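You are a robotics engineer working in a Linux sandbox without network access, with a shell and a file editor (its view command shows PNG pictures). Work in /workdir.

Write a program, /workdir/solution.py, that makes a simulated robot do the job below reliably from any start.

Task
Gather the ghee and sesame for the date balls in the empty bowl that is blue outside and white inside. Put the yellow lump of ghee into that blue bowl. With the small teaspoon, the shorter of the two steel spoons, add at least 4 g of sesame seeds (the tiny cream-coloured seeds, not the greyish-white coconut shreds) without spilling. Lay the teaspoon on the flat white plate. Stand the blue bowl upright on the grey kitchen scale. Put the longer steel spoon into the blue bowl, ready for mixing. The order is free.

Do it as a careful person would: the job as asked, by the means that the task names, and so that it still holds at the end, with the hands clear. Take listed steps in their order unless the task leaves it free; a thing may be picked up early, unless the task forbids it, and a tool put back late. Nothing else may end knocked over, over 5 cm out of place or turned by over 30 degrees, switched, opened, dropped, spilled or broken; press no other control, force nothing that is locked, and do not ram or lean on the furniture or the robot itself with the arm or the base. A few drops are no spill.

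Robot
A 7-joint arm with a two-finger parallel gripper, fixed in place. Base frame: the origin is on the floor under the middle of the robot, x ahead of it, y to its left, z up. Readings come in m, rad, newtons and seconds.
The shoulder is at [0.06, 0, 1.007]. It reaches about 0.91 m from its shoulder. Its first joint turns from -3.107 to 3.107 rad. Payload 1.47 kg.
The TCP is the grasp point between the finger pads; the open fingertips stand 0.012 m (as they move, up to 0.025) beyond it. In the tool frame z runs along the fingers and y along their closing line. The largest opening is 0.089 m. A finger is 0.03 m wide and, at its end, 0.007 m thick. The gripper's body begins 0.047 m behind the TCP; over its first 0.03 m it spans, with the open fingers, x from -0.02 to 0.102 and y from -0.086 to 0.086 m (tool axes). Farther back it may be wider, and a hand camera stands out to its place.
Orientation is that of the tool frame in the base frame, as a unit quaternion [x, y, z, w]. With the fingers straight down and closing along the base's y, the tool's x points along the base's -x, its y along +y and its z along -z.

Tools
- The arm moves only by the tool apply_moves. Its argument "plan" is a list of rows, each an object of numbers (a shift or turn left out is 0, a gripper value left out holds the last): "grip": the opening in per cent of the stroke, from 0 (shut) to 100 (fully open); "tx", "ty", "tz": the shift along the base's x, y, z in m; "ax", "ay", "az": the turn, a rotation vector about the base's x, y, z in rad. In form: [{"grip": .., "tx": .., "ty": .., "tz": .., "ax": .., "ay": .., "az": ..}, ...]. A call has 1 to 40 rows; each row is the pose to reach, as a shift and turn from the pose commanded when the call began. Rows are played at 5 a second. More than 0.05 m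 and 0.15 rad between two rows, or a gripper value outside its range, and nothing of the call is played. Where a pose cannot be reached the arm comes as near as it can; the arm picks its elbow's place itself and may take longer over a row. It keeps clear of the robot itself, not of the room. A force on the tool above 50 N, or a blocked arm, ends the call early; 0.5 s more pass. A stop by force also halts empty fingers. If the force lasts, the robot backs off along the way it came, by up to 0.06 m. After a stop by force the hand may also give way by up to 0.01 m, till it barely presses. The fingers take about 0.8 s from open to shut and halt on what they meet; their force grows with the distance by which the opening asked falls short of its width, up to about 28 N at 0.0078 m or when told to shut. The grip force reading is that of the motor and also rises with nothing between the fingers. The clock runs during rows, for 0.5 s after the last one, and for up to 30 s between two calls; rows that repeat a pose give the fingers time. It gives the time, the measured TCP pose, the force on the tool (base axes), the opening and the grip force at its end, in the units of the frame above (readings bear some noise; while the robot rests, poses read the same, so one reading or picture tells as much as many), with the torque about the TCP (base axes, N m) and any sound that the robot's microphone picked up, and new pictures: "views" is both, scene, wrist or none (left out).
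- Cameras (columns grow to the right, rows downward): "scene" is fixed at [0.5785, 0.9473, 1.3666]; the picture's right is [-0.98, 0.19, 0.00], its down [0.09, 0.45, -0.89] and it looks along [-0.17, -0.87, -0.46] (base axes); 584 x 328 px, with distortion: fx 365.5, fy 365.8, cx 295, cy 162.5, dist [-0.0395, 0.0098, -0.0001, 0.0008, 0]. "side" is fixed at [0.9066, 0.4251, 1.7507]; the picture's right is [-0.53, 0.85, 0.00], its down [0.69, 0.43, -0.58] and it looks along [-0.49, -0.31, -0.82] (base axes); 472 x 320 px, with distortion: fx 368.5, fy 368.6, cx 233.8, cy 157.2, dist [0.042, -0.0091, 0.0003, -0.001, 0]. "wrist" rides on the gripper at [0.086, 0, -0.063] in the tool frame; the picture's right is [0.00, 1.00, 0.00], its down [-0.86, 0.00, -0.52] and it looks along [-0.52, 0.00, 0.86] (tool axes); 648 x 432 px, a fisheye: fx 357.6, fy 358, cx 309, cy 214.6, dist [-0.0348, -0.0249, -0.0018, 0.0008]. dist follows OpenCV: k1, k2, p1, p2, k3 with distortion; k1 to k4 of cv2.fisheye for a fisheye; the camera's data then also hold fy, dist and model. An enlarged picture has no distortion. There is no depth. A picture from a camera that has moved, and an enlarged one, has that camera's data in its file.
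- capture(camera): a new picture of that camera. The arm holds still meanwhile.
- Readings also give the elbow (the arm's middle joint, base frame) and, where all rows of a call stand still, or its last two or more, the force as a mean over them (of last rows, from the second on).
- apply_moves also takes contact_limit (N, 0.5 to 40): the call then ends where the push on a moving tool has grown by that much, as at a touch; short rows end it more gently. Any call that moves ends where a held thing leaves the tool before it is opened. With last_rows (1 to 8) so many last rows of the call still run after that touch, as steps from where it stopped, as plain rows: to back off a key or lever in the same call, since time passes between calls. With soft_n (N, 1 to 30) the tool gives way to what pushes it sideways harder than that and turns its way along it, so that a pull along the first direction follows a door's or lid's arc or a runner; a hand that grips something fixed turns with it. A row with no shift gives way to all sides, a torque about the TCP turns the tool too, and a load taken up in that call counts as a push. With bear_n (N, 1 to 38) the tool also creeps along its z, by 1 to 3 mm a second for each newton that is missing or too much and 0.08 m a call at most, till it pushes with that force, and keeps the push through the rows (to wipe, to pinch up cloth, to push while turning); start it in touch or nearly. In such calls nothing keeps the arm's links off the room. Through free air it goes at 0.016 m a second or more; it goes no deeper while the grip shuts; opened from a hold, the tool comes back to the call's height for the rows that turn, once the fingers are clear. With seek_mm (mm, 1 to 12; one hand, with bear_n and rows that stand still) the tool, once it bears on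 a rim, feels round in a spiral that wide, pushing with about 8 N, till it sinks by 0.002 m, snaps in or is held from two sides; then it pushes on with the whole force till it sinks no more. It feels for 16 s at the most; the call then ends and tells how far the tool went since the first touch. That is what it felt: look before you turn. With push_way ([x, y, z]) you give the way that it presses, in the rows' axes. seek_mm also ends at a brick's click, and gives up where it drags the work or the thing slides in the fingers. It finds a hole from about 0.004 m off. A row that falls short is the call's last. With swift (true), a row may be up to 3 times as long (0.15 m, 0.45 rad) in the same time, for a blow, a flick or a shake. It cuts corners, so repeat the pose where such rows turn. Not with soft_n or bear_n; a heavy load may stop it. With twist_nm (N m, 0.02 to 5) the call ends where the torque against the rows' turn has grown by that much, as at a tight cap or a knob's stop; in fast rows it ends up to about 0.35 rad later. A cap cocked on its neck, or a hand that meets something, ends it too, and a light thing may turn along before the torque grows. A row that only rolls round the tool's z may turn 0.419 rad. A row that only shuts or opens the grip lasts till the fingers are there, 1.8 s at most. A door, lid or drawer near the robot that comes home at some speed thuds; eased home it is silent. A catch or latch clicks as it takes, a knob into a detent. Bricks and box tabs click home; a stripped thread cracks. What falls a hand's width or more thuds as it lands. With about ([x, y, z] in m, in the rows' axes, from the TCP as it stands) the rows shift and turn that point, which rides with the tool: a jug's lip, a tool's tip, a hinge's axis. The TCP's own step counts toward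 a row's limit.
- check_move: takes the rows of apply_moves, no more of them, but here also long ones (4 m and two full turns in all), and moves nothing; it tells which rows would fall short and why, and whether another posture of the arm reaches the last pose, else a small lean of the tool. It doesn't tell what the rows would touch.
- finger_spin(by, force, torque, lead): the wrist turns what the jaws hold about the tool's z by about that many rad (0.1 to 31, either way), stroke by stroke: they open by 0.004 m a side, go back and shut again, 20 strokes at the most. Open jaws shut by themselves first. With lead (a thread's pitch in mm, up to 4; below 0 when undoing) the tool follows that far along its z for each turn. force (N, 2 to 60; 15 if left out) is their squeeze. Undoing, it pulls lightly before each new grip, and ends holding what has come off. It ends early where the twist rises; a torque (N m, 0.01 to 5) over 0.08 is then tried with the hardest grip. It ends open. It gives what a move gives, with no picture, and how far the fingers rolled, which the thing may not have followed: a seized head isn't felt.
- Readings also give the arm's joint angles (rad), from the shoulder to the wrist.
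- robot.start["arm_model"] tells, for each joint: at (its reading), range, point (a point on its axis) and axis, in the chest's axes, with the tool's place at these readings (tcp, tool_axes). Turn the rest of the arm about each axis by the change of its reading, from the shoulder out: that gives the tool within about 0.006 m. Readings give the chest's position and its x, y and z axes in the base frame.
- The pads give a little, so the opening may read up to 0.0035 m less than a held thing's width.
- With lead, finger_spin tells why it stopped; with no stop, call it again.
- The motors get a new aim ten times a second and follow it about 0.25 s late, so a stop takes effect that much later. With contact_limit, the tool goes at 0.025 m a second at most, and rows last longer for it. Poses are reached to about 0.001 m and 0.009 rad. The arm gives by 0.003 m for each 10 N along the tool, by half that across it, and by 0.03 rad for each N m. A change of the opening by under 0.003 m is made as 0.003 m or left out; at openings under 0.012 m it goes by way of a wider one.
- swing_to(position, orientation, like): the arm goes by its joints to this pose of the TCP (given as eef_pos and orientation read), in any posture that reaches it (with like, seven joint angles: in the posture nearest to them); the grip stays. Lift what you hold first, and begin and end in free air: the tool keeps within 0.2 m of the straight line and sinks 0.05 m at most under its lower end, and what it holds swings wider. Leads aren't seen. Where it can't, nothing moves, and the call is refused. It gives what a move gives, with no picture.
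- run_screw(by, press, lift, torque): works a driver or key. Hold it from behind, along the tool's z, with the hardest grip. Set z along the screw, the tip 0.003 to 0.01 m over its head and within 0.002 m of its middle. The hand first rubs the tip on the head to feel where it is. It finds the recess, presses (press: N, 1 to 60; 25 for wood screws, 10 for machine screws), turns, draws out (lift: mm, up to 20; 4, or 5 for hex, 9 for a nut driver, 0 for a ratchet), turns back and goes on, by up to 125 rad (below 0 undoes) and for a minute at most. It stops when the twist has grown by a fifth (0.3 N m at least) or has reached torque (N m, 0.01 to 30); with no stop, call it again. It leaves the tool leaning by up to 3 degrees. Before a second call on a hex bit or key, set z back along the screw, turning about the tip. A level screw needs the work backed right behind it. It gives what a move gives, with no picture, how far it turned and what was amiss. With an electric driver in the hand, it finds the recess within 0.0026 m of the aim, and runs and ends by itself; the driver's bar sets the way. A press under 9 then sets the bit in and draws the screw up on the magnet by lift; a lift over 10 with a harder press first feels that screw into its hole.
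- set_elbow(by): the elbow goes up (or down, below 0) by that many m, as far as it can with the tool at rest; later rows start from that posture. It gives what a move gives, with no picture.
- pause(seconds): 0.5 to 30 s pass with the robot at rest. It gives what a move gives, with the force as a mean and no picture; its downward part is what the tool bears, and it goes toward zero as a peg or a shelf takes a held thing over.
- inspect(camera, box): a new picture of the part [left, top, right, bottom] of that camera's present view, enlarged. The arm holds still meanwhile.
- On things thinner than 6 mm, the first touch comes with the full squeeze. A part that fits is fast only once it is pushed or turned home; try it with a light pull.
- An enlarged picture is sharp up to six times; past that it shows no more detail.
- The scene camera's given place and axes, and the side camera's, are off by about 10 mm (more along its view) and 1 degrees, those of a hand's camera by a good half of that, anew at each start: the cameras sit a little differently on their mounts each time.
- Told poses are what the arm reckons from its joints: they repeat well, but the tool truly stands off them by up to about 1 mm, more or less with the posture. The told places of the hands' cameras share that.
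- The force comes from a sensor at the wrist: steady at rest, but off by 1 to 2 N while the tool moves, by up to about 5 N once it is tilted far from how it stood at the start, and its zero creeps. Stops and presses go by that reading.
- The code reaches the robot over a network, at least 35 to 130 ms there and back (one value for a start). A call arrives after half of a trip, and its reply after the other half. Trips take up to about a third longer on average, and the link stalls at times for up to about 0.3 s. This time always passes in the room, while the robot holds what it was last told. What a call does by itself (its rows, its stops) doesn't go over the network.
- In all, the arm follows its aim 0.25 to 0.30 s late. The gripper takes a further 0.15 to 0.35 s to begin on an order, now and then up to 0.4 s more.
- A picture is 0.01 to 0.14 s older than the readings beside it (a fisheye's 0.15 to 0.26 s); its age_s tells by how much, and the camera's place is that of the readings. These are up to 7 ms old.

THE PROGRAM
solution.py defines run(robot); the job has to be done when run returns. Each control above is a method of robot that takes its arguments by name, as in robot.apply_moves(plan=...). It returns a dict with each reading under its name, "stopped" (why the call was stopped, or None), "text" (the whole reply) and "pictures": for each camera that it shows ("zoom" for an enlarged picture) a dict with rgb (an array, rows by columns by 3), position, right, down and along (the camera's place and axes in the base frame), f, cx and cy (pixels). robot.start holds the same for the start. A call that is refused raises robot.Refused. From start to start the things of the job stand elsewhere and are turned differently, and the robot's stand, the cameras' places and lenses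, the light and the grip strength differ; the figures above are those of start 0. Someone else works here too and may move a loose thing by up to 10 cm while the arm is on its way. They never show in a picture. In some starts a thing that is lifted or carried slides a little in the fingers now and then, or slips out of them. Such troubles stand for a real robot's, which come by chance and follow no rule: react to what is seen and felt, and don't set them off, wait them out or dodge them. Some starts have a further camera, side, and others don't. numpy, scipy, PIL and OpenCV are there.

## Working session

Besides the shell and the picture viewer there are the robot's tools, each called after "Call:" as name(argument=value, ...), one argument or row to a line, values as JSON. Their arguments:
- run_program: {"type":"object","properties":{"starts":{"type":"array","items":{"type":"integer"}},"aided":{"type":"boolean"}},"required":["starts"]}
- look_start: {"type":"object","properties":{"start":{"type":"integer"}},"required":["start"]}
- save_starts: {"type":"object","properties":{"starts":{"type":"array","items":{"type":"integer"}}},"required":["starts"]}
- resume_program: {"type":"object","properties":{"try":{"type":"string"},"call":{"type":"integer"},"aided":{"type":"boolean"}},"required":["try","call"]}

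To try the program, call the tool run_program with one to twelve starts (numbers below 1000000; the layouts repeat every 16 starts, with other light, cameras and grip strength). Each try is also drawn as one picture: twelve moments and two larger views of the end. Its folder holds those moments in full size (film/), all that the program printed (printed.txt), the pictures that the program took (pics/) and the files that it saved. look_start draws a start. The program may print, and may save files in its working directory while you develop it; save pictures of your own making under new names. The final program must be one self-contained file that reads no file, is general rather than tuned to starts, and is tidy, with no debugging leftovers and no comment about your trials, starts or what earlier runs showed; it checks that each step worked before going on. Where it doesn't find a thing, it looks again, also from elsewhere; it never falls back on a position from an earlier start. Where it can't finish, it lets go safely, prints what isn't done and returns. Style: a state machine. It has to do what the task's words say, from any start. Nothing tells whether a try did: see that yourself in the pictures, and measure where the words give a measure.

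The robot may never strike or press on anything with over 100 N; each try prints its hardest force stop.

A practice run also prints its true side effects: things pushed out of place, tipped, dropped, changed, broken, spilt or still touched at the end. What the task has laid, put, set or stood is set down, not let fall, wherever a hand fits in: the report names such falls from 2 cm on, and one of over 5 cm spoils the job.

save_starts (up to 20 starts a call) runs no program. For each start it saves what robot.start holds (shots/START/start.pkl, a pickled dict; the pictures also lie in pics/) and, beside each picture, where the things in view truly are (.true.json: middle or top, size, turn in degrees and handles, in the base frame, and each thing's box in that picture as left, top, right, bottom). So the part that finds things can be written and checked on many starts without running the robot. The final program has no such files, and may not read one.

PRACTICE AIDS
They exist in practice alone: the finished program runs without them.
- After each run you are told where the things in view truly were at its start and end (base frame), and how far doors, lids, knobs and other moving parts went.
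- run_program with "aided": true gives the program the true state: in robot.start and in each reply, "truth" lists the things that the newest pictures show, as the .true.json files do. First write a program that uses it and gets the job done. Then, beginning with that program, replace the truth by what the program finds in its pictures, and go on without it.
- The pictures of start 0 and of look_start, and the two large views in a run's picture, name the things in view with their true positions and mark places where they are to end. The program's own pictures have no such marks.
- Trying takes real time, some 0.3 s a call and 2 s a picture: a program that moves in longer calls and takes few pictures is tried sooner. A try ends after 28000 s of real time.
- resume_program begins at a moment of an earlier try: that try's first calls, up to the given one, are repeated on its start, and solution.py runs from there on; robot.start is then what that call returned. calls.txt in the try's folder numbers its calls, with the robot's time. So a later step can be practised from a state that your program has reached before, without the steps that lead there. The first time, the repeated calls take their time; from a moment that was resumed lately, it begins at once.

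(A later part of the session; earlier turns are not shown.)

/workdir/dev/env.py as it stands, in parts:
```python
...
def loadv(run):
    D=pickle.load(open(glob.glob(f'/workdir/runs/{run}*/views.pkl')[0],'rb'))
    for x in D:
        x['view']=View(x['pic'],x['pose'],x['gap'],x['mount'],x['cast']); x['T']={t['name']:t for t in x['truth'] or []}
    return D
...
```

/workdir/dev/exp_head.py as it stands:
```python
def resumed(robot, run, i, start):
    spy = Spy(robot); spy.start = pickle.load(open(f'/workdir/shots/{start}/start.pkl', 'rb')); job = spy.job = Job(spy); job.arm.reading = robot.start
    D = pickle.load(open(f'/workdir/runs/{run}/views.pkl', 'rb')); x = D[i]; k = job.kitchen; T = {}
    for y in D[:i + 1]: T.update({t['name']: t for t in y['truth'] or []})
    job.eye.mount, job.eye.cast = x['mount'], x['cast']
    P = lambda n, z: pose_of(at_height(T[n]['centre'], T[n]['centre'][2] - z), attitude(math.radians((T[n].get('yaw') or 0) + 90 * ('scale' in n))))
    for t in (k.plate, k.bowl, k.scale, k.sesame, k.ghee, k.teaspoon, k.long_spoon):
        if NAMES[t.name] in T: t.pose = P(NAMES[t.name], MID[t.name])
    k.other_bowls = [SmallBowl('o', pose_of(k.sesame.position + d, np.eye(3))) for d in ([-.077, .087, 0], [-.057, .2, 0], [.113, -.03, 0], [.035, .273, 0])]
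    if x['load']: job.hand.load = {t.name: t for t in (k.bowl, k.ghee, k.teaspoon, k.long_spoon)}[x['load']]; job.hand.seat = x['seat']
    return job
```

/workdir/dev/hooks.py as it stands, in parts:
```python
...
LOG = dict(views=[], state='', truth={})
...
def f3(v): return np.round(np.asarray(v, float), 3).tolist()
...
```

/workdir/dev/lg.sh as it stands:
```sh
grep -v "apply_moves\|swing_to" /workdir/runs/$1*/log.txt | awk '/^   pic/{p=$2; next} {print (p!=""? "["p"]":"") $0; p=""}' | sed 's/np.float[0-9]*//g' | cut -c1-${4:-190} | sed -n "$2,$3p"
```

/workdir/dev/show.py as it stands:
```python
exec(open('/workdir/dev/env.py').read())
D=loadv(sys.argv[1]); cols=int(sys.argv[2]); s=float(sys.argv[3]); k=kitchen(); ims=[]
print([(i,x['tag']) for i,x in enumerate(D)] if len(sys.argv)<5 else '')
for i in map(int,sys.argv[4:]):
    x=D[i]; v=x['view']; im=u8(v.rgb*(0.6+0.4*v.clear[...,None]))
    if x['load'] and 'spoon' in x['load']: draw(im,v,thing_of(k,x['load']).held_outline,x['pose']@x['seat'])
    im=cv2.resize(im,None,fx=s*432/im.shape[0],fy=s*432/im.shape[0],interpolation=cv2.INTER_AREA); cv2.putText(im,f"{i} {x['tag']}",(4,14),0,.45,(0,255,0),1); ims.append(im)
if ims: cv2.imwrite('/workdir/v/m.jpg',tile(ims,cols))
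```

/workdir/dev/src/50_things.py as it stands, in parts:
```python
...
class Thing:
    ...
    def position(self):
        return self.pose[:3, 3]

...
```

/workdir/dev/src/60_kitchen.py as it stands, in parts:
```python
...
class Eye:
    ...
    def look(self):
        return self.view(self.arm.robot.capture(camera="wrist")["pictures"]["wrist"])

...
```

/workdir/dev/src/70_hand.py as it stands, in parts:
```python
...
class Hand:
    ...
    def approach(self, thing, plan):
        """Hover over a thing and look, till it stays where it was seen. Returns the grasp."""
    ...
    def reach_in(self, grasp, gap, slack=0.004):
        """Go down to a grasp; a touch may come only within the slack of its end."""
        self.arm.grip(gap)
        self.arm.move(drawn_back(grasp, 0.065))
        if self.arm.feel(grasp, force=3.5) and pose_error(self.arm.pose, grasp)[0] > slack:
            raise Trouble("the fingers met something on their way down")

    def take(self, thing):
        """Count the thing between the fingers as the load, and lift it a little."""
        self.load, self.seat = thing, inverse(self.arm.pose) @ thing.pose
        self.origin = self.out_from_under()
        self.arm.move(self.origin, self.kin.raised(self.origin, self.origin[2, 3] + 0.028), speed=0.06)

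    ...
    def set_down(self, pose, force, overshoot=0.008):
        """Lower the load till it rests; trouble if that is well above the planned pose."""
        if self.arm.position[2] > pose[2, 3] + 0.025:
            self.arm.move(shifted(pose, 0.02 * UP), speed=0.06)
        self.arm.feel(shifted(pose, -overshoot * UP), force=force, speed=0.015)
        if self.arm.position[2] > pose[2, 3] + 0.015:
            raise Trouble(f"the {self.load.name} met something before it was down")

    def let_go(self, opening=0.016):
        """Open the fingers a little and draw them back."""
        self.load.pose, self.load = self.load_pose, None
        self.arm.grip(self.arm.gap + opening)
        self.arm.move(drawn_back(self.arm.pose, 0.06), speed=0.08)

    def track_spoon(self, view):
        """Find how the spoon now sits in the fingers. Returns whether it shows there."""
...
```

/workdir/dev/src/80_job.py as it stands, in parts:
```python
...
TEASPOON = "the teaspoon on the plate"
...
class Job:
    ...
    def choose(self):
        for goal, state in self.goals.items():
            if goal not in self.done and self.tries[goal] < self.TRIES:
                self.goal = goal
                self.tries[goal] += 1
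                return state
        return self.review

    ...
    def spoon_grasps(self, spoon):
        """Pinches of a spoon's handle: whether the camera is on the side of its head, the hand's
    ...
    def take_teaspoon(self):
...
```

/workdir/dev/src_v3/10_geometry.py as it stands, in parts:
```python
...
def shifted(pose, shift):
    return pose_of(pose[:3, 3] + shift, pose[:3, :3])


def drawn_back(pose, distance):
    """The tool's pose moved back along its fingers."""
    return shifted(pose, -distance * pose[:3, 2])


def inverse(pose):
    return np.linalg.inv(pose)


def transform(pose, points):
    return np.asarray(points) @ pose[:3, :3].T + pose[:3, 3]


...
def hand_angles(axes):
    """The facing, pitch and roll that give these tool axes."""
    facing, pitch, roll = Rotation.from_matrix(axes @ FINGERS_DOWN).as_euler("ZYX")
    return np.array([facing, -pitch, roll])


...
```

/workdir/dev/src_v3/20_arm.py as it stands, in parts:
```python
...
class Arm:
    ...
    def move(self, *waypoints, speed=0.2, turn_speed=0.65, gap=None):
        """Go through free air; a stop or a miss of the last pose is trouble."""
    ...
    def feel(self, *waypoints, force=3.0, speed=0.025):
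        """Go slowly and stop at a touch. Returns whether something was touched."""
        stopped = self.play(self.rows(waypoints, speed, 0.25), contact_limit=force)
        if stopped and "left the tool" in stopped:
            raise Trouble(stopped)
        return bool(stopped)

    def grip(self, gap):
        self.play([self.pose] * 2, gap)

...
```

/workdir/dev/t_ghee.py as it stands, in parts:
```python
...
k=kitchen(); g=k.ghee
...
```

```bash
cd /workdir; echo 114; bash dev/lg.sh 019_start114 17 62 150; echo; grep -n "put_ghee" -A9 runs/019_start114/log.txt | grep "apply" | head -12 | cut -c1-170
```

```text
114
   sight long spoon (0.73, [0.55, -0.01, 0.9]) err [0.001, 0.002, 0.0] yaw -127/-128.0 tilt 0/0
   sight long spoon (0.7, [0.551, -0.01, 0.9]) err [0.002, 0.002, 0.0] yaw -127/-128.0 tilt 0/0
[6]   sight sesame ((1.06), [0.689, 0.212, 0.9]) err [0.001, -0.001, 0.0] yaw 0/-45.0 tilt 0/0
take_ghee 40.2
[7]   sight ghee ((0.95), [0.317, 0.319, 0.905]) err [-0.002, 0.001, 0.0] yaw 0/None tilt 0/None
put_ghee 63.0
[8]   sight blue bowl (0.64, [0.41, 0.131, 0.9]) err [0.003, 0.001, 0.0] yaw 0/-127.0 tilt 0/0
TROUBLE the ghee met something before it was down
recover 71.8
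put_ghee 73.6
[9]   sight blue bowl (0.63, [0.41, 0.131, 0.9]) err [0.003, 0.001, 0.0] yaw 0/-127.0 tilt 0/0
TROUBLE the ghee met something before it was down
recover 79.7
put_ghee 81.5
[10]   sight blue bowl (0.63, [0.41, 0.131, 0.9]) err [0.003, 0.001, 0.0] yaw 0/-127.0 tilt 0/0
TROUBLE the ghee met something before it was down
recover 87.6
take_ghee 101.8
[11]   sight ghee ((0.89), [0.293, 0.276, 0.905]) err [-0.001, 0.0, -0.001] yaw 0/None tilt 0/None
[12]   sight ghee ((0.93), [0.292, 0.276, 0.905]) err [-0.002, 0.0, -0.001] yaw 0/None tilt 0/None
put_ghee 129.6
[13]   sight blue bowl (0.62, [0.41, 0.131, 0.9]) err [0.003, 0.001, 0.0] yaw 0/-127.0 tilt 0/0
[14]   sight ghee ((0.93), [0.421, 0.138, 0.909]) err [-0.001, 0.002, 0.0] yaw 0/None tilt 0/None
   sight blue bowl (0.72, [0.408, 0.132, 0.9]) err [0.001, 0.002, 0.0] yaw 0/-127.0 tilt 0/0
take_teaspoon 147.5
[15]   sight teaspoon (0.77, [0.504, 0.486, 0.9]) err [0.002, 0.002, 0.0] yaw -124/-124.0 tilt 0/0
[16]   track True 0.8 moved [0.0, -0.0, -0.0] [0.001, 0.172, -0.015] angles [-3.127, -0.022, 0.003] err [0.002, 0.003, -0.003] yaw -125/-124.0 tilt 10
lay_teaspoon 165.6
TROUBLE stopped in row 12: the held thing left the tool; the commanded pose is now the measured one
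recover 169.5
[17]   sight teaspoon None 
[18]   sight teaspoon None 
[19]   sight teaspoon None 
[29]   sight teaspoon (0.64, [0.497, 0.663, 0.9]) err [0.095, 0.247, -0.011] yaw -50/-82.0 tilt 14/85
take_teaspoon 231.8
TROUBLE the place is out of reach
recover 231.8
take_teaspoon 235.4
TROUBLE the place is out of reach
recover 235.4
take_teaspoon 238.5
TROUBLE the place is out of reach
recover 238.5
take_teaspoon 241.5
TROUBLE the place is out of reach
recover 241.5

61-   apply_moves 21 t 68.2 p [0.423, 0.136, 1.012] F [-0.2, 0.2, 0.1] gap 0.0481 gf 1.7 q7 0.063 q3 -0.208 
64-   apply_moves 8 t 70.5 p [0.426, 0.136, 0.96] F [-0.4, 0.1, 1.1] gap 0.0481 gf 2.2 q7 0.059 q3 -0.211 
65-   apply_moves 12 t 71.8 p [0.426, 0.136, 0.958] F [-0.4, 0.2, -0.2] gap 0.0481 gf 1.1 q7 0.059 q3 -0.211 stopped in row 4: the force on the tool changed by as much as
68-   apply_moves 6 t 73.6 p [0.426, 0.135, 0.988] F [-0.1, 0.0, -0.4] gap 0.0481 gf 2.1 q7 0.054 q3 -0.204 
70-   apply_moves 7 t 76.0 p [0.425, 0.137, 1.012] F [-0.2, 0.2, -0.2] gap 0.0481 gf 1.5 q7 0.056 q3 -0.192 
73-   apply_moves 8 t 78.2 p [0.426, 0.136, 0.96] F [-0.1, 0.1, 0.1] gap 0.0481 gf 1.6 q7 0.051 q3 -0.195 
74-   apply_moves 12 t 79.7 p [0.426, 0.136, 0.957] F [-0.4, 0.1, 0.8] gap 0.0481 gf 2.1 q7 0.049 q3 -0.195 stopped in row 5: the force on the tool changed by as much as 
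77-   apply_moves 6 t 81.5 p [0.425, 0.135, 0.987] F [-0.3, 0.0, -0.2] gap 0.0481 gf 1.8 q7 0.051 q3 -0.187 
79-   apply_moves 7 t 83.8 p [0.426, 0.136, 1.012] F [-0.1, 0.2, 0.0] gap 0.0481 gf 1.3 q7 0.051 q3 -0.176 
82-   apply_moves 8 t 86.1 p [0.426, 0.136, 0.96] F [-0.3, 0.3, 0.1] gap 0.0481 gf 1.5 q7 0.047 q3 -0.178 
83-   apply_moves 12 t 87.6 p [0.426, 0.136, 0.956] F [-0.5, 0.2, 1.4] gap 0.0481 gf 2.3 q7 0.047 q3 -0.176 stopped in row 5: the force on the tool changed by as much as 
86-   apply_moves 6 t 89.4 p [0.425, 0.136, 0.986] F [-0.3, 0.3, -0.1] gap 0.0481 gf 1.8 q7 0.047 q3 -0.169 
```

```bash
cd /workdir; echo 115; bash dev/lg.sh 019_start115 1 200 170 | sed -n '/take_teaspoon/,/^scoop/p' | head -40; echo 119;  bash dev/lg.sh 019_start119 1 200 170 | sed -n '/take_teaspoon/,/^take_bowl/p' | head -50
```

```text
115
take_teaspoon 83.4
[10]   sight teaspoon (0.77, [0.479, 0.459, 0.9]) err [-0.0, 0.001, 0.0] yaw -143/-143.0 tilt 0/0
TROUBLE stopped in row 5: the held thing left the tool; the commanded pose is now the measured one
recover 101.1
[11]   sight teaspoon (0.73, [0.48, 0.461, 0.9]) err [0.001, 0.001, 0.0] yaw -143/-142.0 tilt 0/5
take_teaspoon 109.8
[12]   sight teaspoon (0.75, [0.479, 0.46, 0.9]) err [-0.0, 0.0, 0.0] yaw -143/-142.0 tilt 0/5
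TROUBLE the fingers missed the teaspoon
recover 125.7
take_teaspoon 129.5
[13]   sight teaspoon (0.77, [0.446, 0.384, 0.9]) err [0.001, 0.003, -0.0] yaw -142/-142.0 tilt 14/18
[14]   sight teaspoon (0.68, [0.445, 0.382, 0.9]) err [0.0, 0.002, -0.0] yaw -142/-142.0 tilt 14/18
[15]   track False 0.05 moved [0.0, -0.0, -0.0] [0.0, -0.0, 0.0] angles [3.116, 0.149, 0.128] err [-0.001, 0.002, -0.001] yaw -142/-134.0 tilt 14/97
TROUBLE the teaspoon does not show between the fingers
recover 154.2
take_teaspoon 166.5
[16]   sight teaspoon (0.73, [0.446, 0.379, 0.9]) err [-0.001, -0.0, 0.0] yaw -119/-119.0 tilt 0/0
[17]   sight teaspoon (0.76, [0.447, 0.38, 0.9]) err [-0.0, 0.001, 0.0] yaw -118/-119.0 tilt 0/0
[18]   sight teaspoon (0.71, [0.447, 0.382, 0.9]) err [0.0, 0.003, 0.0] yaw -118/-119.0 tilt 0/0
[19]   track True 0.57 moved [0.001, -0.001, 0.0] [0.0, -0.012, 0.008] angles [0.016, 0.138, -0.123] err [0.001, 0.002, 0.001] yaw -118/-117.0 tilt 1/4
scoop 198.2
119
take_teaspoon 83.3
[10]   sight teaspoon (0.78, [0.428, 0.44, 0.9]) err [-0.001, 0.001, 0.0] yaw -127/-127.0 tilt 0/0
[11]   track True 0.68 moved [-0.0, -0.001, -0.0] [-0.001, 0.072, 0.001] angles [3.141, 0.082, -0.001] err [-0.0, 0.001, -0.001] yaw -127/-127.0 tilt 4/1
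lay_teaspoon 101.9
[12]   track True 0.61 moved [0.001, 0.001, 0.0] [-0.0, -0.026, -0.017] angles [-3.126, 0.108, -0.001] err [-0.0, 0.001, -0.001] yaw 150/151.0 tilt 2/4
   sight plate (0.87, [0.245, 0.319, 0.9]) err [-0.002, 0.001, 0.0] yaw 0/-45.0 tilt 0/0
[13]   sight teaspoon (0.58, [0.245, 0.319, 0.905]) err [-0.0, 0.001, -0.001] yaw 152/152.0 tilt 0/0
   sight plate (0.81, [0.246, 0.318, 0.9]) err [-0.001, -0.0, 0.0] yaw 0/-45.0 tilt 0/0
take_teaspoon 123.2
[14]   sight teaspoon (0.71, [0.245, 0.318, 0.905]) err [0.0, -0.0, -0.001] yaw 152/152.0 tilt 0/0
[15]   track True 0.69 moved [0.001, 0.0, -0.001] [0.001, 0.24, 0.006] angles [0.002, 0.39, -0.002] err [-0.0, -0.0, 0.004] yaw 152/153.0 tilt 14/14
scoop 142.1
TROUBLE stopped in row 7: the held thing left the tool; the commanded pose is now the measured one
recover 145.0
[16]   sight teaspoon (0.6, [0.277, 0.294, 0.905]) err [0.001, -0.002, -0.008] yaw 145/145.0 tilt 0/12
take_teaspoon 152.8
[17]   sight teaspoon (0.58, [0.277, 0.295, 0.905]) err [0.001, -0.001, -0.008] yaw 145/145.0 tilt 0/12
[18]   track True 0.73 moved [0.0, 0.001, 0.001] [0.0, -0.06, -0.007] angles [0.0, 0.086, -0.002] err [0.001, -0.001, -0.006] yaw 144/145.0 tilt 3/8
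scoop 171.3
[19]   track True 0.55 moved [-0.001, 0.001, -0.0] [-0.0, 0.027, -0.014] angles [0.014, 0.113, -0.002] err [-0.001, -0.001, -0.007] yaw 107/107.0 tilt 3/7
   sight sesame (2.0, [0.617, 0.213, 0.9]) err [-0.0, -0.0, 0.0] yaw 0/-45.0 tilt 0/0
pour 193.6
[20]   sight blue bowl (0.78, [0.357, 0.09, 0.9]) err [-0.001, -0.001, 0.0] yaw 0/-33.0 tilt 0/0
[21]   track True 0.58 moved [0.0, 0.0, 0.0] [0.0, -0.003, 0.0] angles [0.014, 0.11, -0.002] err [-0.001, -0.001, -0.006] yaw 107/108.0 tilt 6/4
   covered 0.9
scoop 207.9
[22]   track True 0.53 moved [0.0, -0.0, 0.0] [0.0, -0.002, 0.004] angles [0.01, 0.108, -0.002] err [-0.0, -0.001, -0.006] yaw 107/108.0 tilt 4/6
   sight sesame (2.0, [0.617, 0.213, 0.9]) err [-0.0, -0.0, 0.0] yaw 0/-45.0 tilt 0/0
pour 229.4
[23]   sight blue bowl (0.78, [0.357, 0.09, 0.9]) err [-0.001, -0.001, 0.0] yaw 0/-33.0 tilt 0/0
[24]   track True 0.55 moved [-0.001, 0.0, -0.0] [-0.0, -0.015, -0.0] angles [0.01, 0.093, -0.002] err [-0.001, -0.003, -0.008] yaw 107/107.0 tilt 7/5
   covered 0.81
lay_teaspoon 244.2
[25]   track True 0.66 moved [-0.001, -0.001, -0.0] [-0.0, -0.037, -0.015] angles [0.025, 0.056, -0.001] err [-0.003, 0.002, -0.007] yaw -33/-31.0 tilt 2/11
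   sight plate (0.88, [0.245, 0.319, 0.9]) err [-0.002, 0.001, 0.0] yaw 0/-45.0 tilt 0/0
[26]   sight teaspoon None 
[27]   sight teaspoon None 
[28]   sight teaspoon None 
[29]   sight teaspoon None 
[30]   sight teaspoon (0.63, [0.246, 0.318, 0.905]) err [-0.002, 0.0, -0.001] yaw -31/-31.0 tilt 0/0
   sight plate (0.81, [0.246, 0.318, 0.9]) err [-0.001, -0.0, 0.0] yaw 0/-45.0 tilt 0/0
take_bowl 284.5
```

```bash
cd /workdir; grep -n "" runs/019_start119/log.txt | sed -n '/lay_teaspoon 244/,/pic 27/p' | cut -c1-200; python dev/show.py 019_start119 3 0.62 17 18 25 26 27 30
```

```text
178:lay_teaspoon 244.2
179:   apply_moves 32 t 252.8 p [0.233, 0.323, 0.974] F [0.1, -0.1, -0.4] gap 0.0075 gf 28.1 q7 1.3 q3 0.897 
180:   pic 25 capture
181:   track True 0.66 moved [-0.001, -0.001, -0.0] [-0.0, -0.037, -0.015] angles [0.025, 0.056, -0.001] err [-0.003, 0.002, -0.007] yaw -33/-31.0 tilt 2/11
182:   sight plate (0.88, [0.245, 0.319, 0.9]) err [-0.002, 0.001, 0.0] yaw 0/-45.0 tilt 0/0
183:   apply_moves 5 t 255.0 p [0.235, 0.325, 0.954] F [0.0, -0.4, -0.3] gap 0.0075 gf 27.4 q7 1.274 q3 0.906 
184:   apply_moves 12 t 257.8 p [0.236, 0.324, 0.932] F [0.0, -0.4, 1.0] gap 0.0075 gf 28.0 q7 1.281 q3 0.942 stopped in row 11: the force on the tool changed by as much as was asked; the commanded po
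185:   apply_moves 2 t 259.2 p [0.236, 0.324, 0.932] F [0.3, 0.6, 0.9] gap 0.0227 gf 0.1 q7 1.281 q3 0.942 
186:   apply_moves 7 t 261.2 p [0.233, 0.326, 0.992] F [0.3, -0.3, -0.4] gap 0.0227 gf 0.2 q7 1.271 q3 0.848 
187:   apply_moves 5 t 262.8 p [0.233, 0.325, 1.09] F [0.2, -0.1, -0.1] gap 0.0227 gf 0.1 q7 1.281 q3 0.756 
188:   swing_to 0 t 265.1 p [0.198, 0.237, 1.121] F [0.1, 0.5, -0.4] gap 0.0227 gf 0.1 q7 -0.021 q3 0.009 
189:   apply_moves 4 t 267.3 p [0.198, 0.237, 1.121] F [0.5, -0.2, -0.1] gap 0.0887 gf 0.0 q7 -0.021 q3 0.009 
190:   pic 26 capture
191:   sight teaspoon None 
192:   swing_to 0 t 268.7 p [0.224, 0.281, 1.105] F [0.6, 0.1, -0.2] gap 0.0887 gf 0.1 q7 -0.026 q3 0.014 
193:   apply_moves 4 t 270.1 p [0.224, 0.281, 1.104] F [0.2, 0.3, -0.3] gap 0.0887 gf 0.0 q7 -0.016 q3 0.023 
194:   pic 27 capture
```

View /workdir/v/m.jpg

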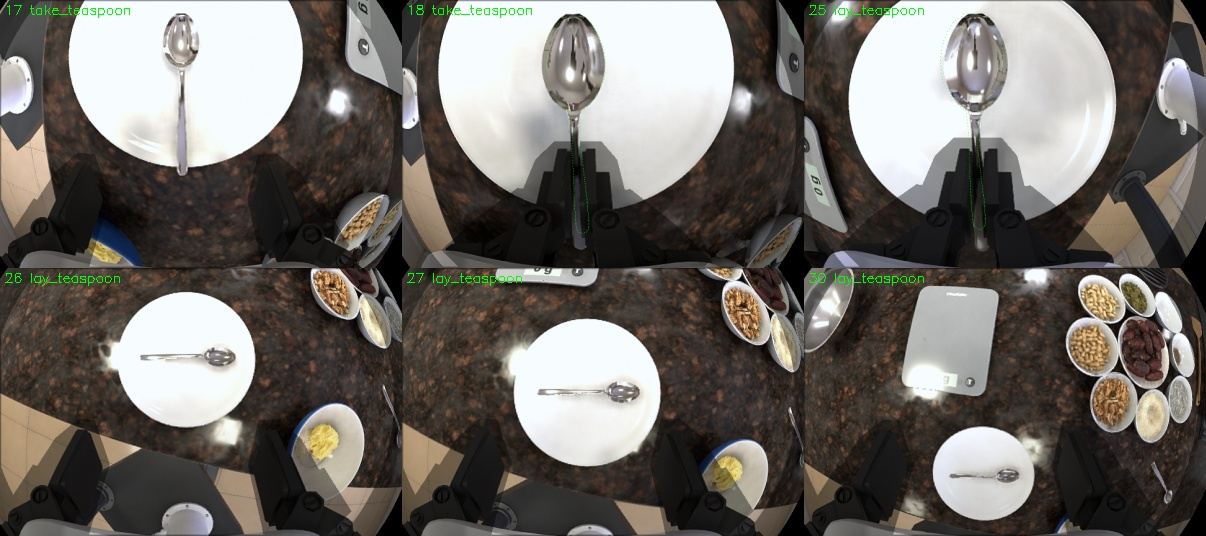

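```bash
cd /workdir; grep -n "25[5-9]\.\|26[01]\.\|14[2-9]\." runs/019_start119/calls.txt; grep -n "" runs/019_start119/log.txt | sed -n '/scoop 142/,/pic 16/p' | cut -c1-160
cat > solution.py <<'EOF'
def run(robot):
    def show(tag):
        r = robot.capture(camera='wrist'); print(tag, r['eef_pos'], [(t['centre'], t['tilt']) for t in r['truth'] if t['name'] == 'teaspoon'])
    show('held')
    robot.apply_moves(plan=[dict(grip=26)] * 2); show('open')
    robot.apply_moves(plan=[dict(tz=0.01 * i) for i in range(1, 7)]); show('up')
    robot.pause(seconds=2)
EOF
```

```text
78:78 142.1 s apply_moves
79:79 142.2 s capture
80:80 145.0 s apply_moves
81:81 146.4 s apply_moves
82:82 148.4 s apply_moves
125:125 255.0 s apply_moves
126:126 257.8 s apply_moves
127:127 259.2 s apply_moves
128:128 261.2 s apply_moves
114:scoop 142.1
115:   apply_moves 25 t 145.0 p [0.31, 0.283, 1.025] F [0.0, -0.2, 0.1] gap 0.0 gf 21.6 q7 -1.854 q3 -0.063 stopped in row 7: the held thing left the tool; the 
116:TROUBLE stopped in row 7: the held thing left the tool; the commanded pose is now the measured one
117:recover 145.0
118:   apply_moves 2 t 146.4 p [0.31, 0.283, 1.025] F [0.2, -0.5, 0.0] gap 0.02 gf 0.1 q7 -1.854 q3 -0.063 
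119:   apply_moves 7 t 148.4 p [0.32, 0.276, 1.084] F [0.3, -0.2, -0.2] gap 0.02 gf 0.2 q7 -1.85 q3 -0.079 
120:   swing_to 0 t 151.4 p [0.269, 0.257, 1.1] F [0.2, -0.1, -0.3] gap 0.02 gf 0.1 q7 -0.019 q3 0.012 
121:   apply_moves 4 t 152.8 p [0.27, 0.257, 1.101] F [0.3, -0.1, -0.1] gap 0.0887 gf 0.0 q7 -0.016 q3 0.012 
122:   pic 16 capture
```

Call:
resume_program(
  try="019_start119",
  call=126,
  aided=true,
)

```text
start 119: the program crashed; ended at 258 s after 1 calls; force stops 0; side effects: rolling plate is still touched; teaspoon is still touched; teaspoon was dropped, not set down; teaspoon was let fall 7 cm into its place; picture: runs/020_start119/film.png
truly, at the start (base frame, m): ghee lump middle [0.248, 0.318, 0.919]; cereal bowl middle [0.357, 0.091, 0.934], turned -33.0 degrees; teaspoon middle [0.429, 0.439, 0.907], turned -127.0 degrees; sesame bowl middle [0.617, 0.213, 0.925], turned -45.0 degrees; side plate middle [0.247, 0.318, 0.91], turned -45.0 degrees; kitchen scale pan top [0.355, 0.597, 0.918], turned -41.0 degrees; spoon middle [0.605, -0.012, 0.909], turned -84.0 degrees; kitchen scale tare button middle [0.328, 0.483, 0.919], slid to -0.0 (shut 0.0, open 0.002); walnut piece middle [0.504, 0.319, 0.932], turned -19.0 degrees; walnut piece middle [0.508, 0.303, 0.929], turned -42.0 degrees; walnut half middle [0.525, 0.29, 0.933], turned -46.0 degrees; walnut piece middle [0.521, 0.318, 0.927], turned -20.0 degrees; walnut half middle [0.527, 0.271, 0.93], turned -54.0 degrees; walnut piece middle [0.542, 0.305, 0.929], turned -52.0 degrees; walnut piece middle [0.548, 0.326, 0.934], turned -48.0 degrees; walnut piece middle [0.544, 0.34, 0.931], turned -45.0 degrees
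truly, at the end (base frame, m): ghee lump middle [0.374, 0.093, 0.922]; cereal bowl middle [0.358, 0.091, 0.934], turned -33.0 degrees; teaspoon middle [0.249, 0.316, 0.92], turned -31.0 degrees; sesame bowl middle [0.617, 0.213, 0.925], turned -45.0 degrees; side plate middle [0.247, 0.318, 0.91], turned -45.0 degrees; kitchen scale pan top [0.355, 0.597, 0.918], turned -41.0 degrees; spoon middle [0.605, -0.012, 0.909], turned -84.0 degrees; kitchen scale tare button middle [0.328, 0.483, 0.919], slid to -0.0 (shut 0.0, open 0.002); walnut piece middle [0.504, 0.319, 0.932], turned -19.0 degrees; walnut piece middle [0.508, 0.303, 0.929], turned -42.0 degrees; kitchen scale middle [0.343, 0.583, 0.909], turned -41.0 degrees; walnut piece middle [0.521, 0.318, 0.927], turned -20.0 degrees; walnut half middle [0.525, 0.29, 0.933], turned -46.0 degrees; walnut half middle [0.527, 0.271, 0.93], turned -54.0 degrees; walnut bowl middle [0.54, 0.3, 0.925], turned -45.0 degrees; walnut piece middle [0.542, 0.305, 0.929], turned -52.0 degrees
truly, parts that move: kitchen scale tare button slides from 0 (shut) to 2 (open) mm: -0 at the start, -0 to -0 on the way, -0 at the end
Traceback (most recent call last):
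  File "solution.py", line 4, in run
    show('held')
    ~~~~^^^^^^^^
  File "solution.py", line 3, in show
    r = robot.capture(camera='wrist'); print(tag, r['eef_pos'], [(t['centre'], t['tilt']) for t in r['truth'] if t['name'] == 'teaspoon'])
                                                  ~^^^^^^^^^^^
KeyError: 'eef_pos'
```

```bash
cd /workdir; cat > dev/exp_a.py <<'EOF'
def run(robot):
    job = resumed(robot, '019_start119', 26, 7); job.goal = TEASPOON
    try:
        s = job.take_teaspoon(); s()
    except Exception: print(traceback.format_exc())
    pickle.dump(LOG['views'], open('views.pkl', 'wb'))
EOF
cat dev/src/*.py dev/hooks.py dev/exp_head.py dev/exp_a.py > solution.py
for r in 014_start20 014_start105 015_start105 016_start105 015_start114 016_start114; do echo $r; grep -c "left the tool" runs/$r/printed.txt; done
```

```text
014_start20
1
014_start105
0
015_start105
2
016_start105
3
015_start114
0
016_start114
1
```

Call:
resume_program(
  try="019_start119",
  call=128,
  aided=true,
)

```text
start 119: the program ran to its end; ended at 304 s after 22 calls; force stops 0; side effects: teaspoon was dropped, not set down; teaspoon was let fall 7 cm into its place; picture: runs/021_start119/film.png
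truly, at the start (base frame, m): ghee lump middle [0.248, 0.318, 0.919]; cereal bowl middle [0.357, 0.091, 0.934], turned -33.0 degrees; teaspoon middle [0.429, 0.439, 0.907], turned -127.0 degrees; sesame bowl middle [0.617, 0.213, 0.925], turned -45.0 degrees; side plate middle [0.247, 0.318, 0.91], turned -45.0 degrees; kitchen scale pan top [0.355, 0.597, 0.918], turned -41.0 degrees; spoon middle [0.605, -0.012, 0.909], turned -84.0 degrees; kitchen scale tare button middle [0.328, 0.483, 0.919], slid to -0.0 (shut 0.0, open 0.002); walnut piece middle [0.504, 0.319, 0.932], turned -19.0 degrees; walnut piece middle [0.508, 0.303, 0.929], turned -42.0 degrees; walnut half middle [0.525, 0.29, 0.933], turned -46.0 degrees; walnut piece middle [0.521, 0.318, 0.927], turned -20.0 degrees; walnut half middle [0.527, 0.271, 0.93], turned -54.0 degrees; walnut piece middle [0.542, 0.305, 0.929], turned -52.0 degrees; walnut piece middle [0.548, 0.326, 0.934], turned -48.0 degrees; walnut piece middle [0.544, 0.34, 0.931], turned -45.0 degrees
truly, at the end (base frame, m): ghee lump middle [0.374, 0.093, 0.922]; cereal bowl middle [0.358, 0.091, 0.934], turned -33.0 degrees; teaspoon middle [0.247, 0.318, 0.913], turned 151.0 degrees; sesame bowl middle [0.617, 0.213, 0.925], turned -45.0 degrees; side plate middle [0.247, 0.318, 0.91], turned -45.0 degrees; kitchen scale pan top [0.355, 0.597, 0.918], turned -41.0 degrees; spoon middle [0.605, -0.012, 0.909], turned -84.0 degrees; kitchen scale tare button middle [0.328, 0.483, 0.919], slid to -0.0 (shut 0.0, open 0.002); walnut piece middle [0.504, 0.319, 0.932], turned -19.0 degrees; walnut piece middle [0.508, 0.303, 0.929], turned -42.0 degrees; walnut piece middle [0.511, 0.281, 0.926], turned -42.0 degrees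; walnut half middle [0.525, 0.29, 0.933], turned -46.0 degrees; walnut half middle [0.527, 0.271, 0.93], turned -54.0 degrees; walnut piece middle [0.521, 0.318, 0.927], turned -20.0 degrees; walnut piece middle [0.521, 0.302, 0.918], turned -172.0 degrees; walnut piece middle [0.528, 0.337, 0.928], turned 1.0 degrees
truly, parts that move: kitchen scale tare button slides from 0 (shut) to 2 (open) mm: -0 at the start, -0 to -0 on the way, -0 at the end
```

```bash
cd /workdir; grep -n "" runs/019_start119/log.txt | sed -n '/take_teaspoon 123/,/scoop 142/p' | cut -c1-170; grep -n "" runs/019_start115/log.txt | sed -n '/take_teaspoon 83/,/recover 101/p' | cut -c1-170;  grep -n "" runs/019_start114/log.txt | sed -n '/take_teaspoon 147/,/recover 169/p' | cut -c1-170; grep -n "^take_bowl" -B4 runs/019_start117/log.txt | cut -c1-120; awk '{print}' runs/019_start117/calls.txt | sed -n '95,108p'
```

```text
100:take_teaspoon 123.2
101:   swing_to 0 t 126.4 p [0.267, 0.307, 1.09] F [0.1, 0.1, 0.0] gap 0.0887 gf 0.1 q7 -1.782 q3 0.005 
102:   apply_moves 6 t 128.2 p [0.268, 0.307, 1.009] F [-0.1, -0.1, 0.1] gap 0.0887 gf 0.0 q7 -1.813 q3 0.014 
103:   pic 14 capture
104:   sight teaspoon (0.71, [0.245, 0.318, 0.905]) err [0.0, -0.0, -0.001] yaw 152/152.0 tilt 0/0
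105:   apply_moves 2 t 130.7 p [0.268, 0.307, 1.009] F [-0.2, -0.2, -0.1] gap 0.0225 gf 0.0 q7 -1.813 q3 0.014 
106:   apply_moves 4 t 132.1 p [0.266, 0.307, 0.995] F [0.0, 0.0, 0.2] gap 0.0225 gf 0.2 q7 -1.824 q3 0.016 
107:   apply_moves 16 t 135.9 p [0.259, 0.31, 0.933] F [-0.3, 0.0, 0.9] gap 0.0225 gf 0.0 q7 -1.843 q3 0.035 stopped in row 16: the force on the tool changed by as much a
108:   apply_moves 2 t 137.5 p [0.259, 0.31, 0.933] F [0.1, 0.1, 0.4] gap 0.0145 gf 0.0 q7 -1.843 q3 0.035 
109:   apply_moves 3 t 138.7 p [0.259, 0.311, 0.933] F [-0.2, 0.1, 0.4] gap 0.0145 gf 0.1 q7 -1.843 q3 0.035 stopped in row 3: the force on the tool changed by as much as
110:   apply_moves 2 t 140.3 p [0.259, 0.311, 0.933] F [0.1, 0.1, 0.2] gap 0.0075 gf 27.5 q7 -1.843 q3 0.035 
111:   apply_moves 6 t 142.1 p [0.259, 0.311, 0.962] F [0.0, -0.3, -0.7] gap 0.0075 gf 28.3 q7 -1.829 q3 0.035 
112:   pic 15 capture
113:   track True 0.69 moved [0.001, 0.0, -0.001] [0.001, 0.24, 0.006] angles [0.002, 0.39, -0.002] err [-0.0, -0.0, 0.004] yaw 152/153.0 tilt 14/14
114:scoop 142.1
74:take_teaspoon 83.4
75:   swing_to 0 t 86.1 p [0.477, 0.458, 1.089] F [0.1, -0.1, 0.3] gap 0.0884 gf 0.0 q7 0.216 q3 0.037 
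76:   apply_moves 6 t 87.9 p [0.478, 0.456, 1.006] F [0.2, 0.0, 0.4] gap 0.0884 gf 0.2 q7 0.223 q3 0.042 
77:   pic 10 capture
78:   sight teaspoon (0.77, [0.479, 0.459, 0.9]) err [-0.0, 0.001, 0.0] yaw -143/-143.0 tilt 0/0
79:   apply_moves 2 t 90.4 p [0.478, 0.457, 1.006] F [0.2, 0.0, 0.3] gap 0.0216 gf 0.1 q7 0.222 q3 0.042 
80:   apply_moves 4 t 91.8 p [0.479, 0.459, 0.989] F [0.1, 0.0, 0.5] gap 0.0216 gf 0.1 q7 0.213 q3 0.045 
81:   apply_moves 15 t 95.6 p [0.486, 0.464, 0.928] F [0.0, 0.1, 0.9] gap 0.0216 gf 0.1 q7 0.22 q3 0.047 stopped in row 15: the force on the tool changed by as much as wa
82:   apply_moves 2 t 97.1 p [0.486, 0.464, 0.928] F [0.1, 0.3, 0.3] gap 0.0136 gf 0.1 q7 0.22 q3 0.047 
83:   apply_moves 3 t 98.3 p [0.486, 0.464, 0.928] F [0.1, 0.3, 0.5] gap 0.0136 gf 0.1 q7 0.218 q3 0.047 stopped in row 3: the force on the tool changed by as much as was
84:   apply_moves 2 t 99.7 p [0.486, 0.464, 0.928] F [0.2, 0.3, 0.0] gap 0.0076 gf 28.0 q7 0.218 q3 0.047 
85:   apply_moves 6 t 101.1 p [0.485, 0.464, 0.956] F [-0.1, 0.1, 0.5] gap 0.0 gf 22.9 q7 0.216 q3 0.052 stopped in row 5: the held thing left the tool; the commanded pos
86:TROUBLE stopped in row 5: the held thing left the tool; the commanded pose is now the measured one
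87:recover 101.1
129:take_teaspoon 147.5
130:   swing_to 0 t 150.5 p [0.5, 0.483, 1.09] F [-0.3, -0.2, 0.3] gap 0.0888 gf 0.0 q7 -0.164 q3 0.033 
131:   apply_moves 6 t 152.3 p [0.501, 0.483, 1.004] F [-0.3, 0.1, 0.5] gap 0.0888 gf 0.0 q7 -0.168 q3 0.042 
132:   pic 15 capture
133:   sight teaspoon (0.77, [0.504, 0.486, 0.9]) err [0.002, 0.002, 0.0] yaw -124/-124.0 tilt 0/0
134:   apply_moves 2 t 154.6 p [0.501, 0.483, 1.005] F [-0.4, 0.1, 0.5] gap 0.0216 gf 0.2 q7 -0.168 q3 0.042 
135:   apply_moves 4 t 156.0 p [0.503, 0.485, 0.989] F [-0.1, -0.1, 0.4] gap 0.0216 gf 0.1 q7 -0.154 q3 0.04 
136:   apply_moves 15 t 159.6 p [0.509, 0.494, 0.927] F [-0.7, -0.7, 2.3] gap 0.0216 gf 0.1 q7 -0.15 q3 0.044 
137:   apply_moves 2 t 161.0 p [0.509, 0.494, 0.927] F [-0.7, -0.4, 3.6] gap 0.014 gf 0.5 q7 -0.152 q3 0.047 
138:   apply_moves 3 t 162.2 p [0.509, 0.494, 0.927] F [-0.1, -0.3, 1.2] gap 0.0136 gf 0.1 q7 -0.152 q3 0.047 stopped in row 3: the force on the tool changed by as much a
139:   apply_moves 2 t 163.8 p [0.509, 0.494, 0.926] F [-0.1, -0.1, 0.3] gap 0.0076 gf 27.7 q7 -0.152 q3 0.047 
140:   apply_moves 6 t 165.6 p [0.509, 0.493, 0.954] F [-0.2, 0.3, -0.2] gap 0.0076 gf 27.6 q7 -0.152 q3 0.049 
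141:   pic 16 capture
142:   track True 0.8 moved [0.0, -0.0, -0.0] [0.001, 0.172, -0.015] angles [-3.127, -0.022, 0.003] err [0.002, 0.003, -0.003] yaw -125/-124.0 tilt 10/0
143:lay_teaspoon 165.6
144:   apply_moves 21 t 169.5 p [0.4, 0.402, 0.992] F [0.3, 0.5, 0.4] gap 0.0 gf 22.3 q7 -0.923 q3 0.188 stopped in row 12: the held thing left the tool; the commanded po
145:TROUBLE stopped in row 12: the held thing left the tool; the commanded pose is now the measured one
146:recover 169.5
136-   apply_moves 4 t 193.9 p [0.239, 0.28, 1.121] F [0.3, 0.3, 0.4] gap 0.0887 gf 0.0 q7 -0.017 q3 0.016 
137-   pic 19 capture
138-   sight teaspoon (0.65, [0.286, 0.353, 0.905]) err [0.003, -0.001, -0.001] yaw 149/149.0 tilt 0/5
139-   sight plate (0.74, [0.285, 0.353, 0.9]) err [0.002, -0.001, 0.0] yaw 0/-45.0 tilt 0/0
140:take_bowl 193.9
95 196.8 s swing_to
96 198.4 s apply_moves
97 198.5 s capture
98 200.3 s apply_moves
99 201.7 s apply_moves
100 205.5 s apply_moves
101 207.1 s apply_moves
102 208.9 s apply_moves
103 214.8 s apply_moves
104 214.8 s capture
105 217.8 s apply_moves
106 219.4 s apply_moves
107 221.4 s apply_moves
108 222.8 s apply_moves
```

```bash
cd /workdir; cat > dev/exp_a.py <<'EOF'
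def run(robot):
    job = resumed(robot, '019_start117', 19, 5); job.goal = TEASPOON; h, k, arm = job.hand, job.kitchen, job.arm; sp = k.teaspoon
    try:
        for n in range(8):
            def plan():
                return h.choose([(price + abs(pitch - 0.15) + 0.9 * (not hs), poses) for hs, pitch, price, poses in job.spoon_grasps(sp)], job.PINCH_GAP, [k.plate])
            h.grasps_tried = []
            h.reach_in(h.approach(sp, plan), job.PINCH_GAP, slack=0.007)
            if n % 2 == 0:
                arm.grip(0.014); arm.feel(drawn_back(arm.pose, -0.002), force=1.5)
            arm.grip(0); z = arm.position[2]; h.take(sp); h.track_spoon(job.eye.look()); t = LOG['truth']['teaspoon']; a = (t['tilt'], f3(transform(inverse(arm.pose), t['centre'])))
            P = arm.pose; arm.move(shifted(P, [0.03, 0, 0]), shifted(P, [-0.03, 0, 0]), P, speed=0.12); h.track_spoon(job.eye.look()); t = LOG['truth']['teaspoon']
            print('new' if n % 2 == 0 else 'old', z, arm.gap, a, t['tilt'], f3(hand_angles(h.seat[:3, :3].T)))
            h.set_down(h.origin, 2.5); h.let_go()
    except Exception: print(traceback.format_exc())
    pickle.dump(LOG['views'], open('views.pkl', 'wb'))
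EOF
cat dev/src/*.py dev/hooks.py dev/exp_head.py dev/exp_a.py > solution.py
```

```text
(no output)
```

Call:
resume_program(
  try="019_start117",
  call=94,
  aided=true,
)

```text
start 117: the program ran to its end; ended at 414 s after 135 calls; force stops 0; side effects: none; picture: runs/022_start117/film.png
truly, at the start (base frame, m): ghee lump middle [0.284, 0.354, 0.919]; cereal bowl middle [0.384, 0.147, 0.934], turned -115.0 degrees; teaspoon middle [0.496, 0.512, 0.907], turned 32.0 degrees; sesame bowl middle [0.653, 0.249, 0.925], turned -45.0 degrees; side plate middle [0.283, 0.354, 0.91], turned -45.0 degrees; kitchen scale pan top [0.39, 0.632, 0.918], turned -41.0 degrees; spoon middle [0.728, 0.008, 0.909], turned 147.0 degrees
truly, at the end (base frame, m): ghee lump middle [0.401, 0.15, 0.922]; cereal bowl middle [0.384, 0.147, 0.934], turned -115.0 degrees; teaspoon middle [0.291, 0.368, 0.913], turned 154.0 degrees; sesame bowl middle [0.653, 0.249, 0.925], turned -45.0 degrees; side plate middle [0.283, 0.354, 0.91], turned -45.0 degrees; kitchen scale pan top [0.39, 0.632, 0.918], turned -41.0 degrees; spoon middle [0.728, 0.008, 0.909], turned 147.0 degrees; kitchen scale tare button middle [0.363, 0.518, 0.919], slid to -0.0 (shut 0.0, open 0.002); walnut piece middle [0.539, 0.354, 0.932], turned -19.0 degrees; walnut piece middle [0.544, 0.338, 0.929], turned -42.0 degrees; walnut half middle [0.561, 0.325, 0.933], turned -46.0 degrees; walnut half middle [0.562, 0.307, 0.93], turned -54.0 degrees; walnut piece middle [0.578, 0.341, 0.929], turned -52.0 degrees; walnut bowl middle [0.576, 0.335, 0.925], turned -45.0 degrees; walnut piece middle [0.583, 0.362, 0.934], turned -48.0 degrees; kitchen scale middle [0.378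, 0.619, 0.909], turned -41.0 degrees
truly, parts that move: kitchen scale tare button slides from 0 (shut) to 2 (open) mm: -0 at the start, -0 to -0 on the way, -0 at the end
new 0.9336 0.0077 (4, [0.014, -0.0, 0.023]) 4 [-0.002, 0.101, 0.003]
old 0.9339 0.0077 (3, [0.015, -0.001, 0.023]) 3 [0.001, 0.085, -0.001]
new 0.934 0.0077 (4, [0.014, -0.0, 0.024]) 4 [-0.01, 0.139, 0.0]
old 0.934 0.0077 (3, [0.014, -0.001, 0.023]) 3 [-0.003, 0.137, 0.001]
new 0.9339 0.0077 (4, [0.014, -0.001, 0.023]) 4 [-0.005, 0.105, 0.002]
old 0.934 0.0077 (11, [0.015, -0.0, 0.024]) 11 [-0.012, 0.109, -0.001]
new 0.9349 0.0077 (18, [0.015, -0.0, 0.024]) 18 [0.002, 0.117, -0.124]
old 0.9357 0.0077 (17, [0.016, -0.0, 0.025]) 17 [0.007, 0.098, -0.121]
```

```bash
cd /workdir; python - <<'EOF'
exec(open('/workdir/dev/env.py').read())
D=loadv('019_start115')
for i,x in enumerate(D):
    t=x['T'].get('side plate')
    if t and 9<i<30: print(i,x['tag'],t['centre'],t['yaw'],end=' | ')
EOF
echo; grep -n "" runs/019_start115/log.txt | sed -n '/pic 14/,/^[0-9]*:take_teaspoon 166/p' | cut -c1-150; grep -n "" runs/019_start115/log.txt | sed -n '/pic 18/,/pic 20/p' | cut -c1-150
python dev/show.py 019_start115 3 0.62 14 15 18 19; cp v/m.jpg v/a.jpg; python dev/show.py 019_start114 2 0.62 17 29; python -c "
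import cv2,numpy as np
a=cv2.imread('v/a.jpg');b=cv2.imread('v/m.jpg');h,w=b.shape[:2];a[-h:,-w:]=b;cv2.imwrite('v/m.jpg',a)"
```

```text
10 take_teaspoon [0.283, 0.283, 0.91] -45.0 | 11 recover [0.283, 0.283, 0.91] -45.0 | 12 take_teaspoon [0.283, 0.283, 0.91] -45.0 | 13 take_teaspoon [0.283, 0.283, 0.91] -45.0 | 14 take_teaspoon [0.283, 0.283, 0.91] -45.0 | 15 take_teaspoon [0.283, 0.283, 0.91] -45.0 | 16 take_teaspoon [0.283, 0.283, 0.91] -45.0 | 17 take_teaspoon [0.283, 0.283, 0.91] -45.0 | 18 take_teaspoon [0.283, 0.283, 0.91] -45.0 | 19 take_teaspoon [0.283, 0.283, 0.91] -45.0 | 20 scoop [0.283, 0.283, 0.91] -45.0 | 21 pour [0.283, 0.283, 0.91] -45.0 | 22 pour [0.283, 0.283, 0.91] -45.0 | 23 scoop [0.283, 0.283, 0.91] -45.0 | 24 pour [0.283, 0.283, 0.91] -45.0 | 25 pour [0.283, 0.283, 0.91] -45.0 | 26 scoop [0.283, 0.283, 0.91] -45.0 | 27 pour [0.283, 0.283, 0.91] -45.0 | 28 pour [0.283, 0.283, 0.91] -45.0 | 29 lay_teaspoon [0.283, 0.283, 0.91] -45.0 | 
119:   pic 14 capture
120:   sight teaspoon (0.68, [0.445, 0.382, 0.9]) err [0.0, 0.002, -0.0] yaw -142/-142.0 tilt 14/18
121:   apply_moves 2 t 142.9 p [0.434, 0.393, 1.005] F [0.4, 0.0, 0.7] gap 0.022 gf 0.0 q7 0.278 q3 0.052 
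122:   apply_moves 4 t 144.4 p [0.437, 0.392, 0.991] F [0.4, 0.1, 0.3] gap 0.022 gf 0.1 q7 0.272 q3 0.051 
123:   apply_moves 16 t 148.3 p [0.449, 0.391, 0.93] F [0.4, -0.1, 1.2] gap 0.022 gf 0.1 q7 0.278 q3 -0.028 stopped in row 16: the force on the tool c
124:   apply_moves 2 t 149.7 p [0.449, 0.391, 0.93] F [0.4, 0.1, 0.3] gap 0.014 gf 0.0 q7 0.279 q3 -0.028 
125:   apply_moves 3 t 151.0 p [0.449, 0.391, 0.929] F [0.2, -0.3, 0.8] gap 0.014 gf 0.0 q7 0.279 q3 -0.028 stopped in row 3: the force on the tool ch
126:   apply_moves 2 t 152.4 p [0.449, 0.392, 0.93] F [1.0, 0.3, 2.9] gap 0.0068 gf 28.0 q7 0.279 q3 -0.028 
127:   apply_moves 6 t 154.2 p [0.449, 0.392, 0.957] F [0.2, 0.0, 0.3] gap 0.0032 gf 24.9 q7 0.267 q3 -0.023 
128:   pic 15 capture
129:   track False 0.05 moved [0.0, -0.0, -0.0] [0.0, -0.0, 0.0] angles [3.116, 0.149, 0.128] err [-0.001, 0.002, -0.001] yaw -142/-134.0 tilt 14/97
130:TROUBLE the teaspoon does not show between the fingers
131:recover 154.2
132:   apply_moves 6 t 156.8 p [0.449, 0.392, 0.987] F [0.0, 0.0, 0.4] gap 0.0032 gf 25.2 q7 0.253 q3 -0.017 
133:   apply_moves 9 t 159.6 p [0.45, 0.391, 0.961] F [0.1, 0.2, 0.2] gap 0.0032 gf 24.9 q7 0.272 q3 -0.007 
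134:   apply_moves 5 t 161.2 p [0.449, 0.392, 0.946] F [0.3, -0.1, 0.2] gap 0.0032 gf 25.8 q7 0.272 q3 -0.005 
135:   apply_moves 7 t 163.1 p [0.449, 0.392, 0.932] F [-0.1, 0.0, 0.7] gap 0.0032 gf 25.3 q7 0.279 q3 -0.005 stopped in row 6: the force on the tool 
136:   apply_moves 2 t 164.5 p [0.449, 0.392, 0.932] F [-0.1, -0.1, 0.5] gap 0.0188 gf 0.0 q7 0.279 q3 -0.005 
137:   apply_moves 7 t 166.5 p [0.437, 0.392, 0.992] F [0.3, -0.1, 0.5] gap 0.0188 gf 0.1 q7 0.274 q3 0.012 
138:take_teaspoon 166.5
152:   pic 18 capture
153:   sight teaspoon (0.71, [0.447, 0.382, 0.9]) err [0.0, 0.003, 0.0] yaw -118/-119.0 tilt 0/0
154:   apply_moves 2 t 187.0 p [0.469, 0.397, 1.005] F [0.3, 0.0, 0.3] gap 0.022 gf 0.0 q7 2.791 q3 -0.026 
155:   apply_moves 4 t 188.4 p [0.468, 0.399, 0.99] F [0.5, 0.6, 0.1] gap 0.022 gf 0.0 q7 2.793 q3 -0.024 
156:   apply_moves 15 t 192.2 p [0.457, 0.394, 0.93] F [0.6, 0.4, 0.5] gap 0.022 gf 0.0 q7 2.78 q3 -0.023 stopped in row 15: the force on the tool cha
157:   apply_moves 2 t 193.6 p [0.457, 0.394, 0.93] F [0.5, 0.4, 0.2] gap 0.014 gf 0.1 q7 2.78 q3 -0.023 
158:   apply_moves 3 t 194.8 p [0.457, 0.394, 0.93] F [0.2, 0.4, 0.3] gap 0.014 gf 0.0 q7 2.78 q3 -0.023 stopped in row 3: the force on the tool chang
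159:   apply_moves 2 t 196.4 p [0.457, 0.394, 0.929] F [0.2, 0.5, 0.1] gap 0.0076 gf 28.2 q7 2.78 q3 -0.023 
160:   apply_moves 6 t 198.2 p [0.457, 0.394, 0.958] F [0.2, 0.0, 0.1] gap 0.0076 gf 28.4 q7 2.786 q3 -0.024 
161:   pic 19 capture
162:   track True 0.57 moved [0.001, -0.001, 0.0] [0.0, -0.012, 0.008] angles [0.016, 0.138, -0.123] err [0.001, 0.002, 0.001] yaw -118/-117.0 tilt 1/
163:scoop 198.2
164:   apply_moves 40 t 208.2 p [0.646, 0.127, 1.014] F [0.1, 0.1, 0.5] gap 0.0076 gf 28.0 q7 -1.536 q3 -0.106 
165:   apply_moves 5 t 209.8 p [0.662, 0.117, 0.992] F [0.3, -0.1, 0.3] gap 0.0076 gf 27.5 q7 -1.787 q3 -0.075 
166:   pic 20 capture
```

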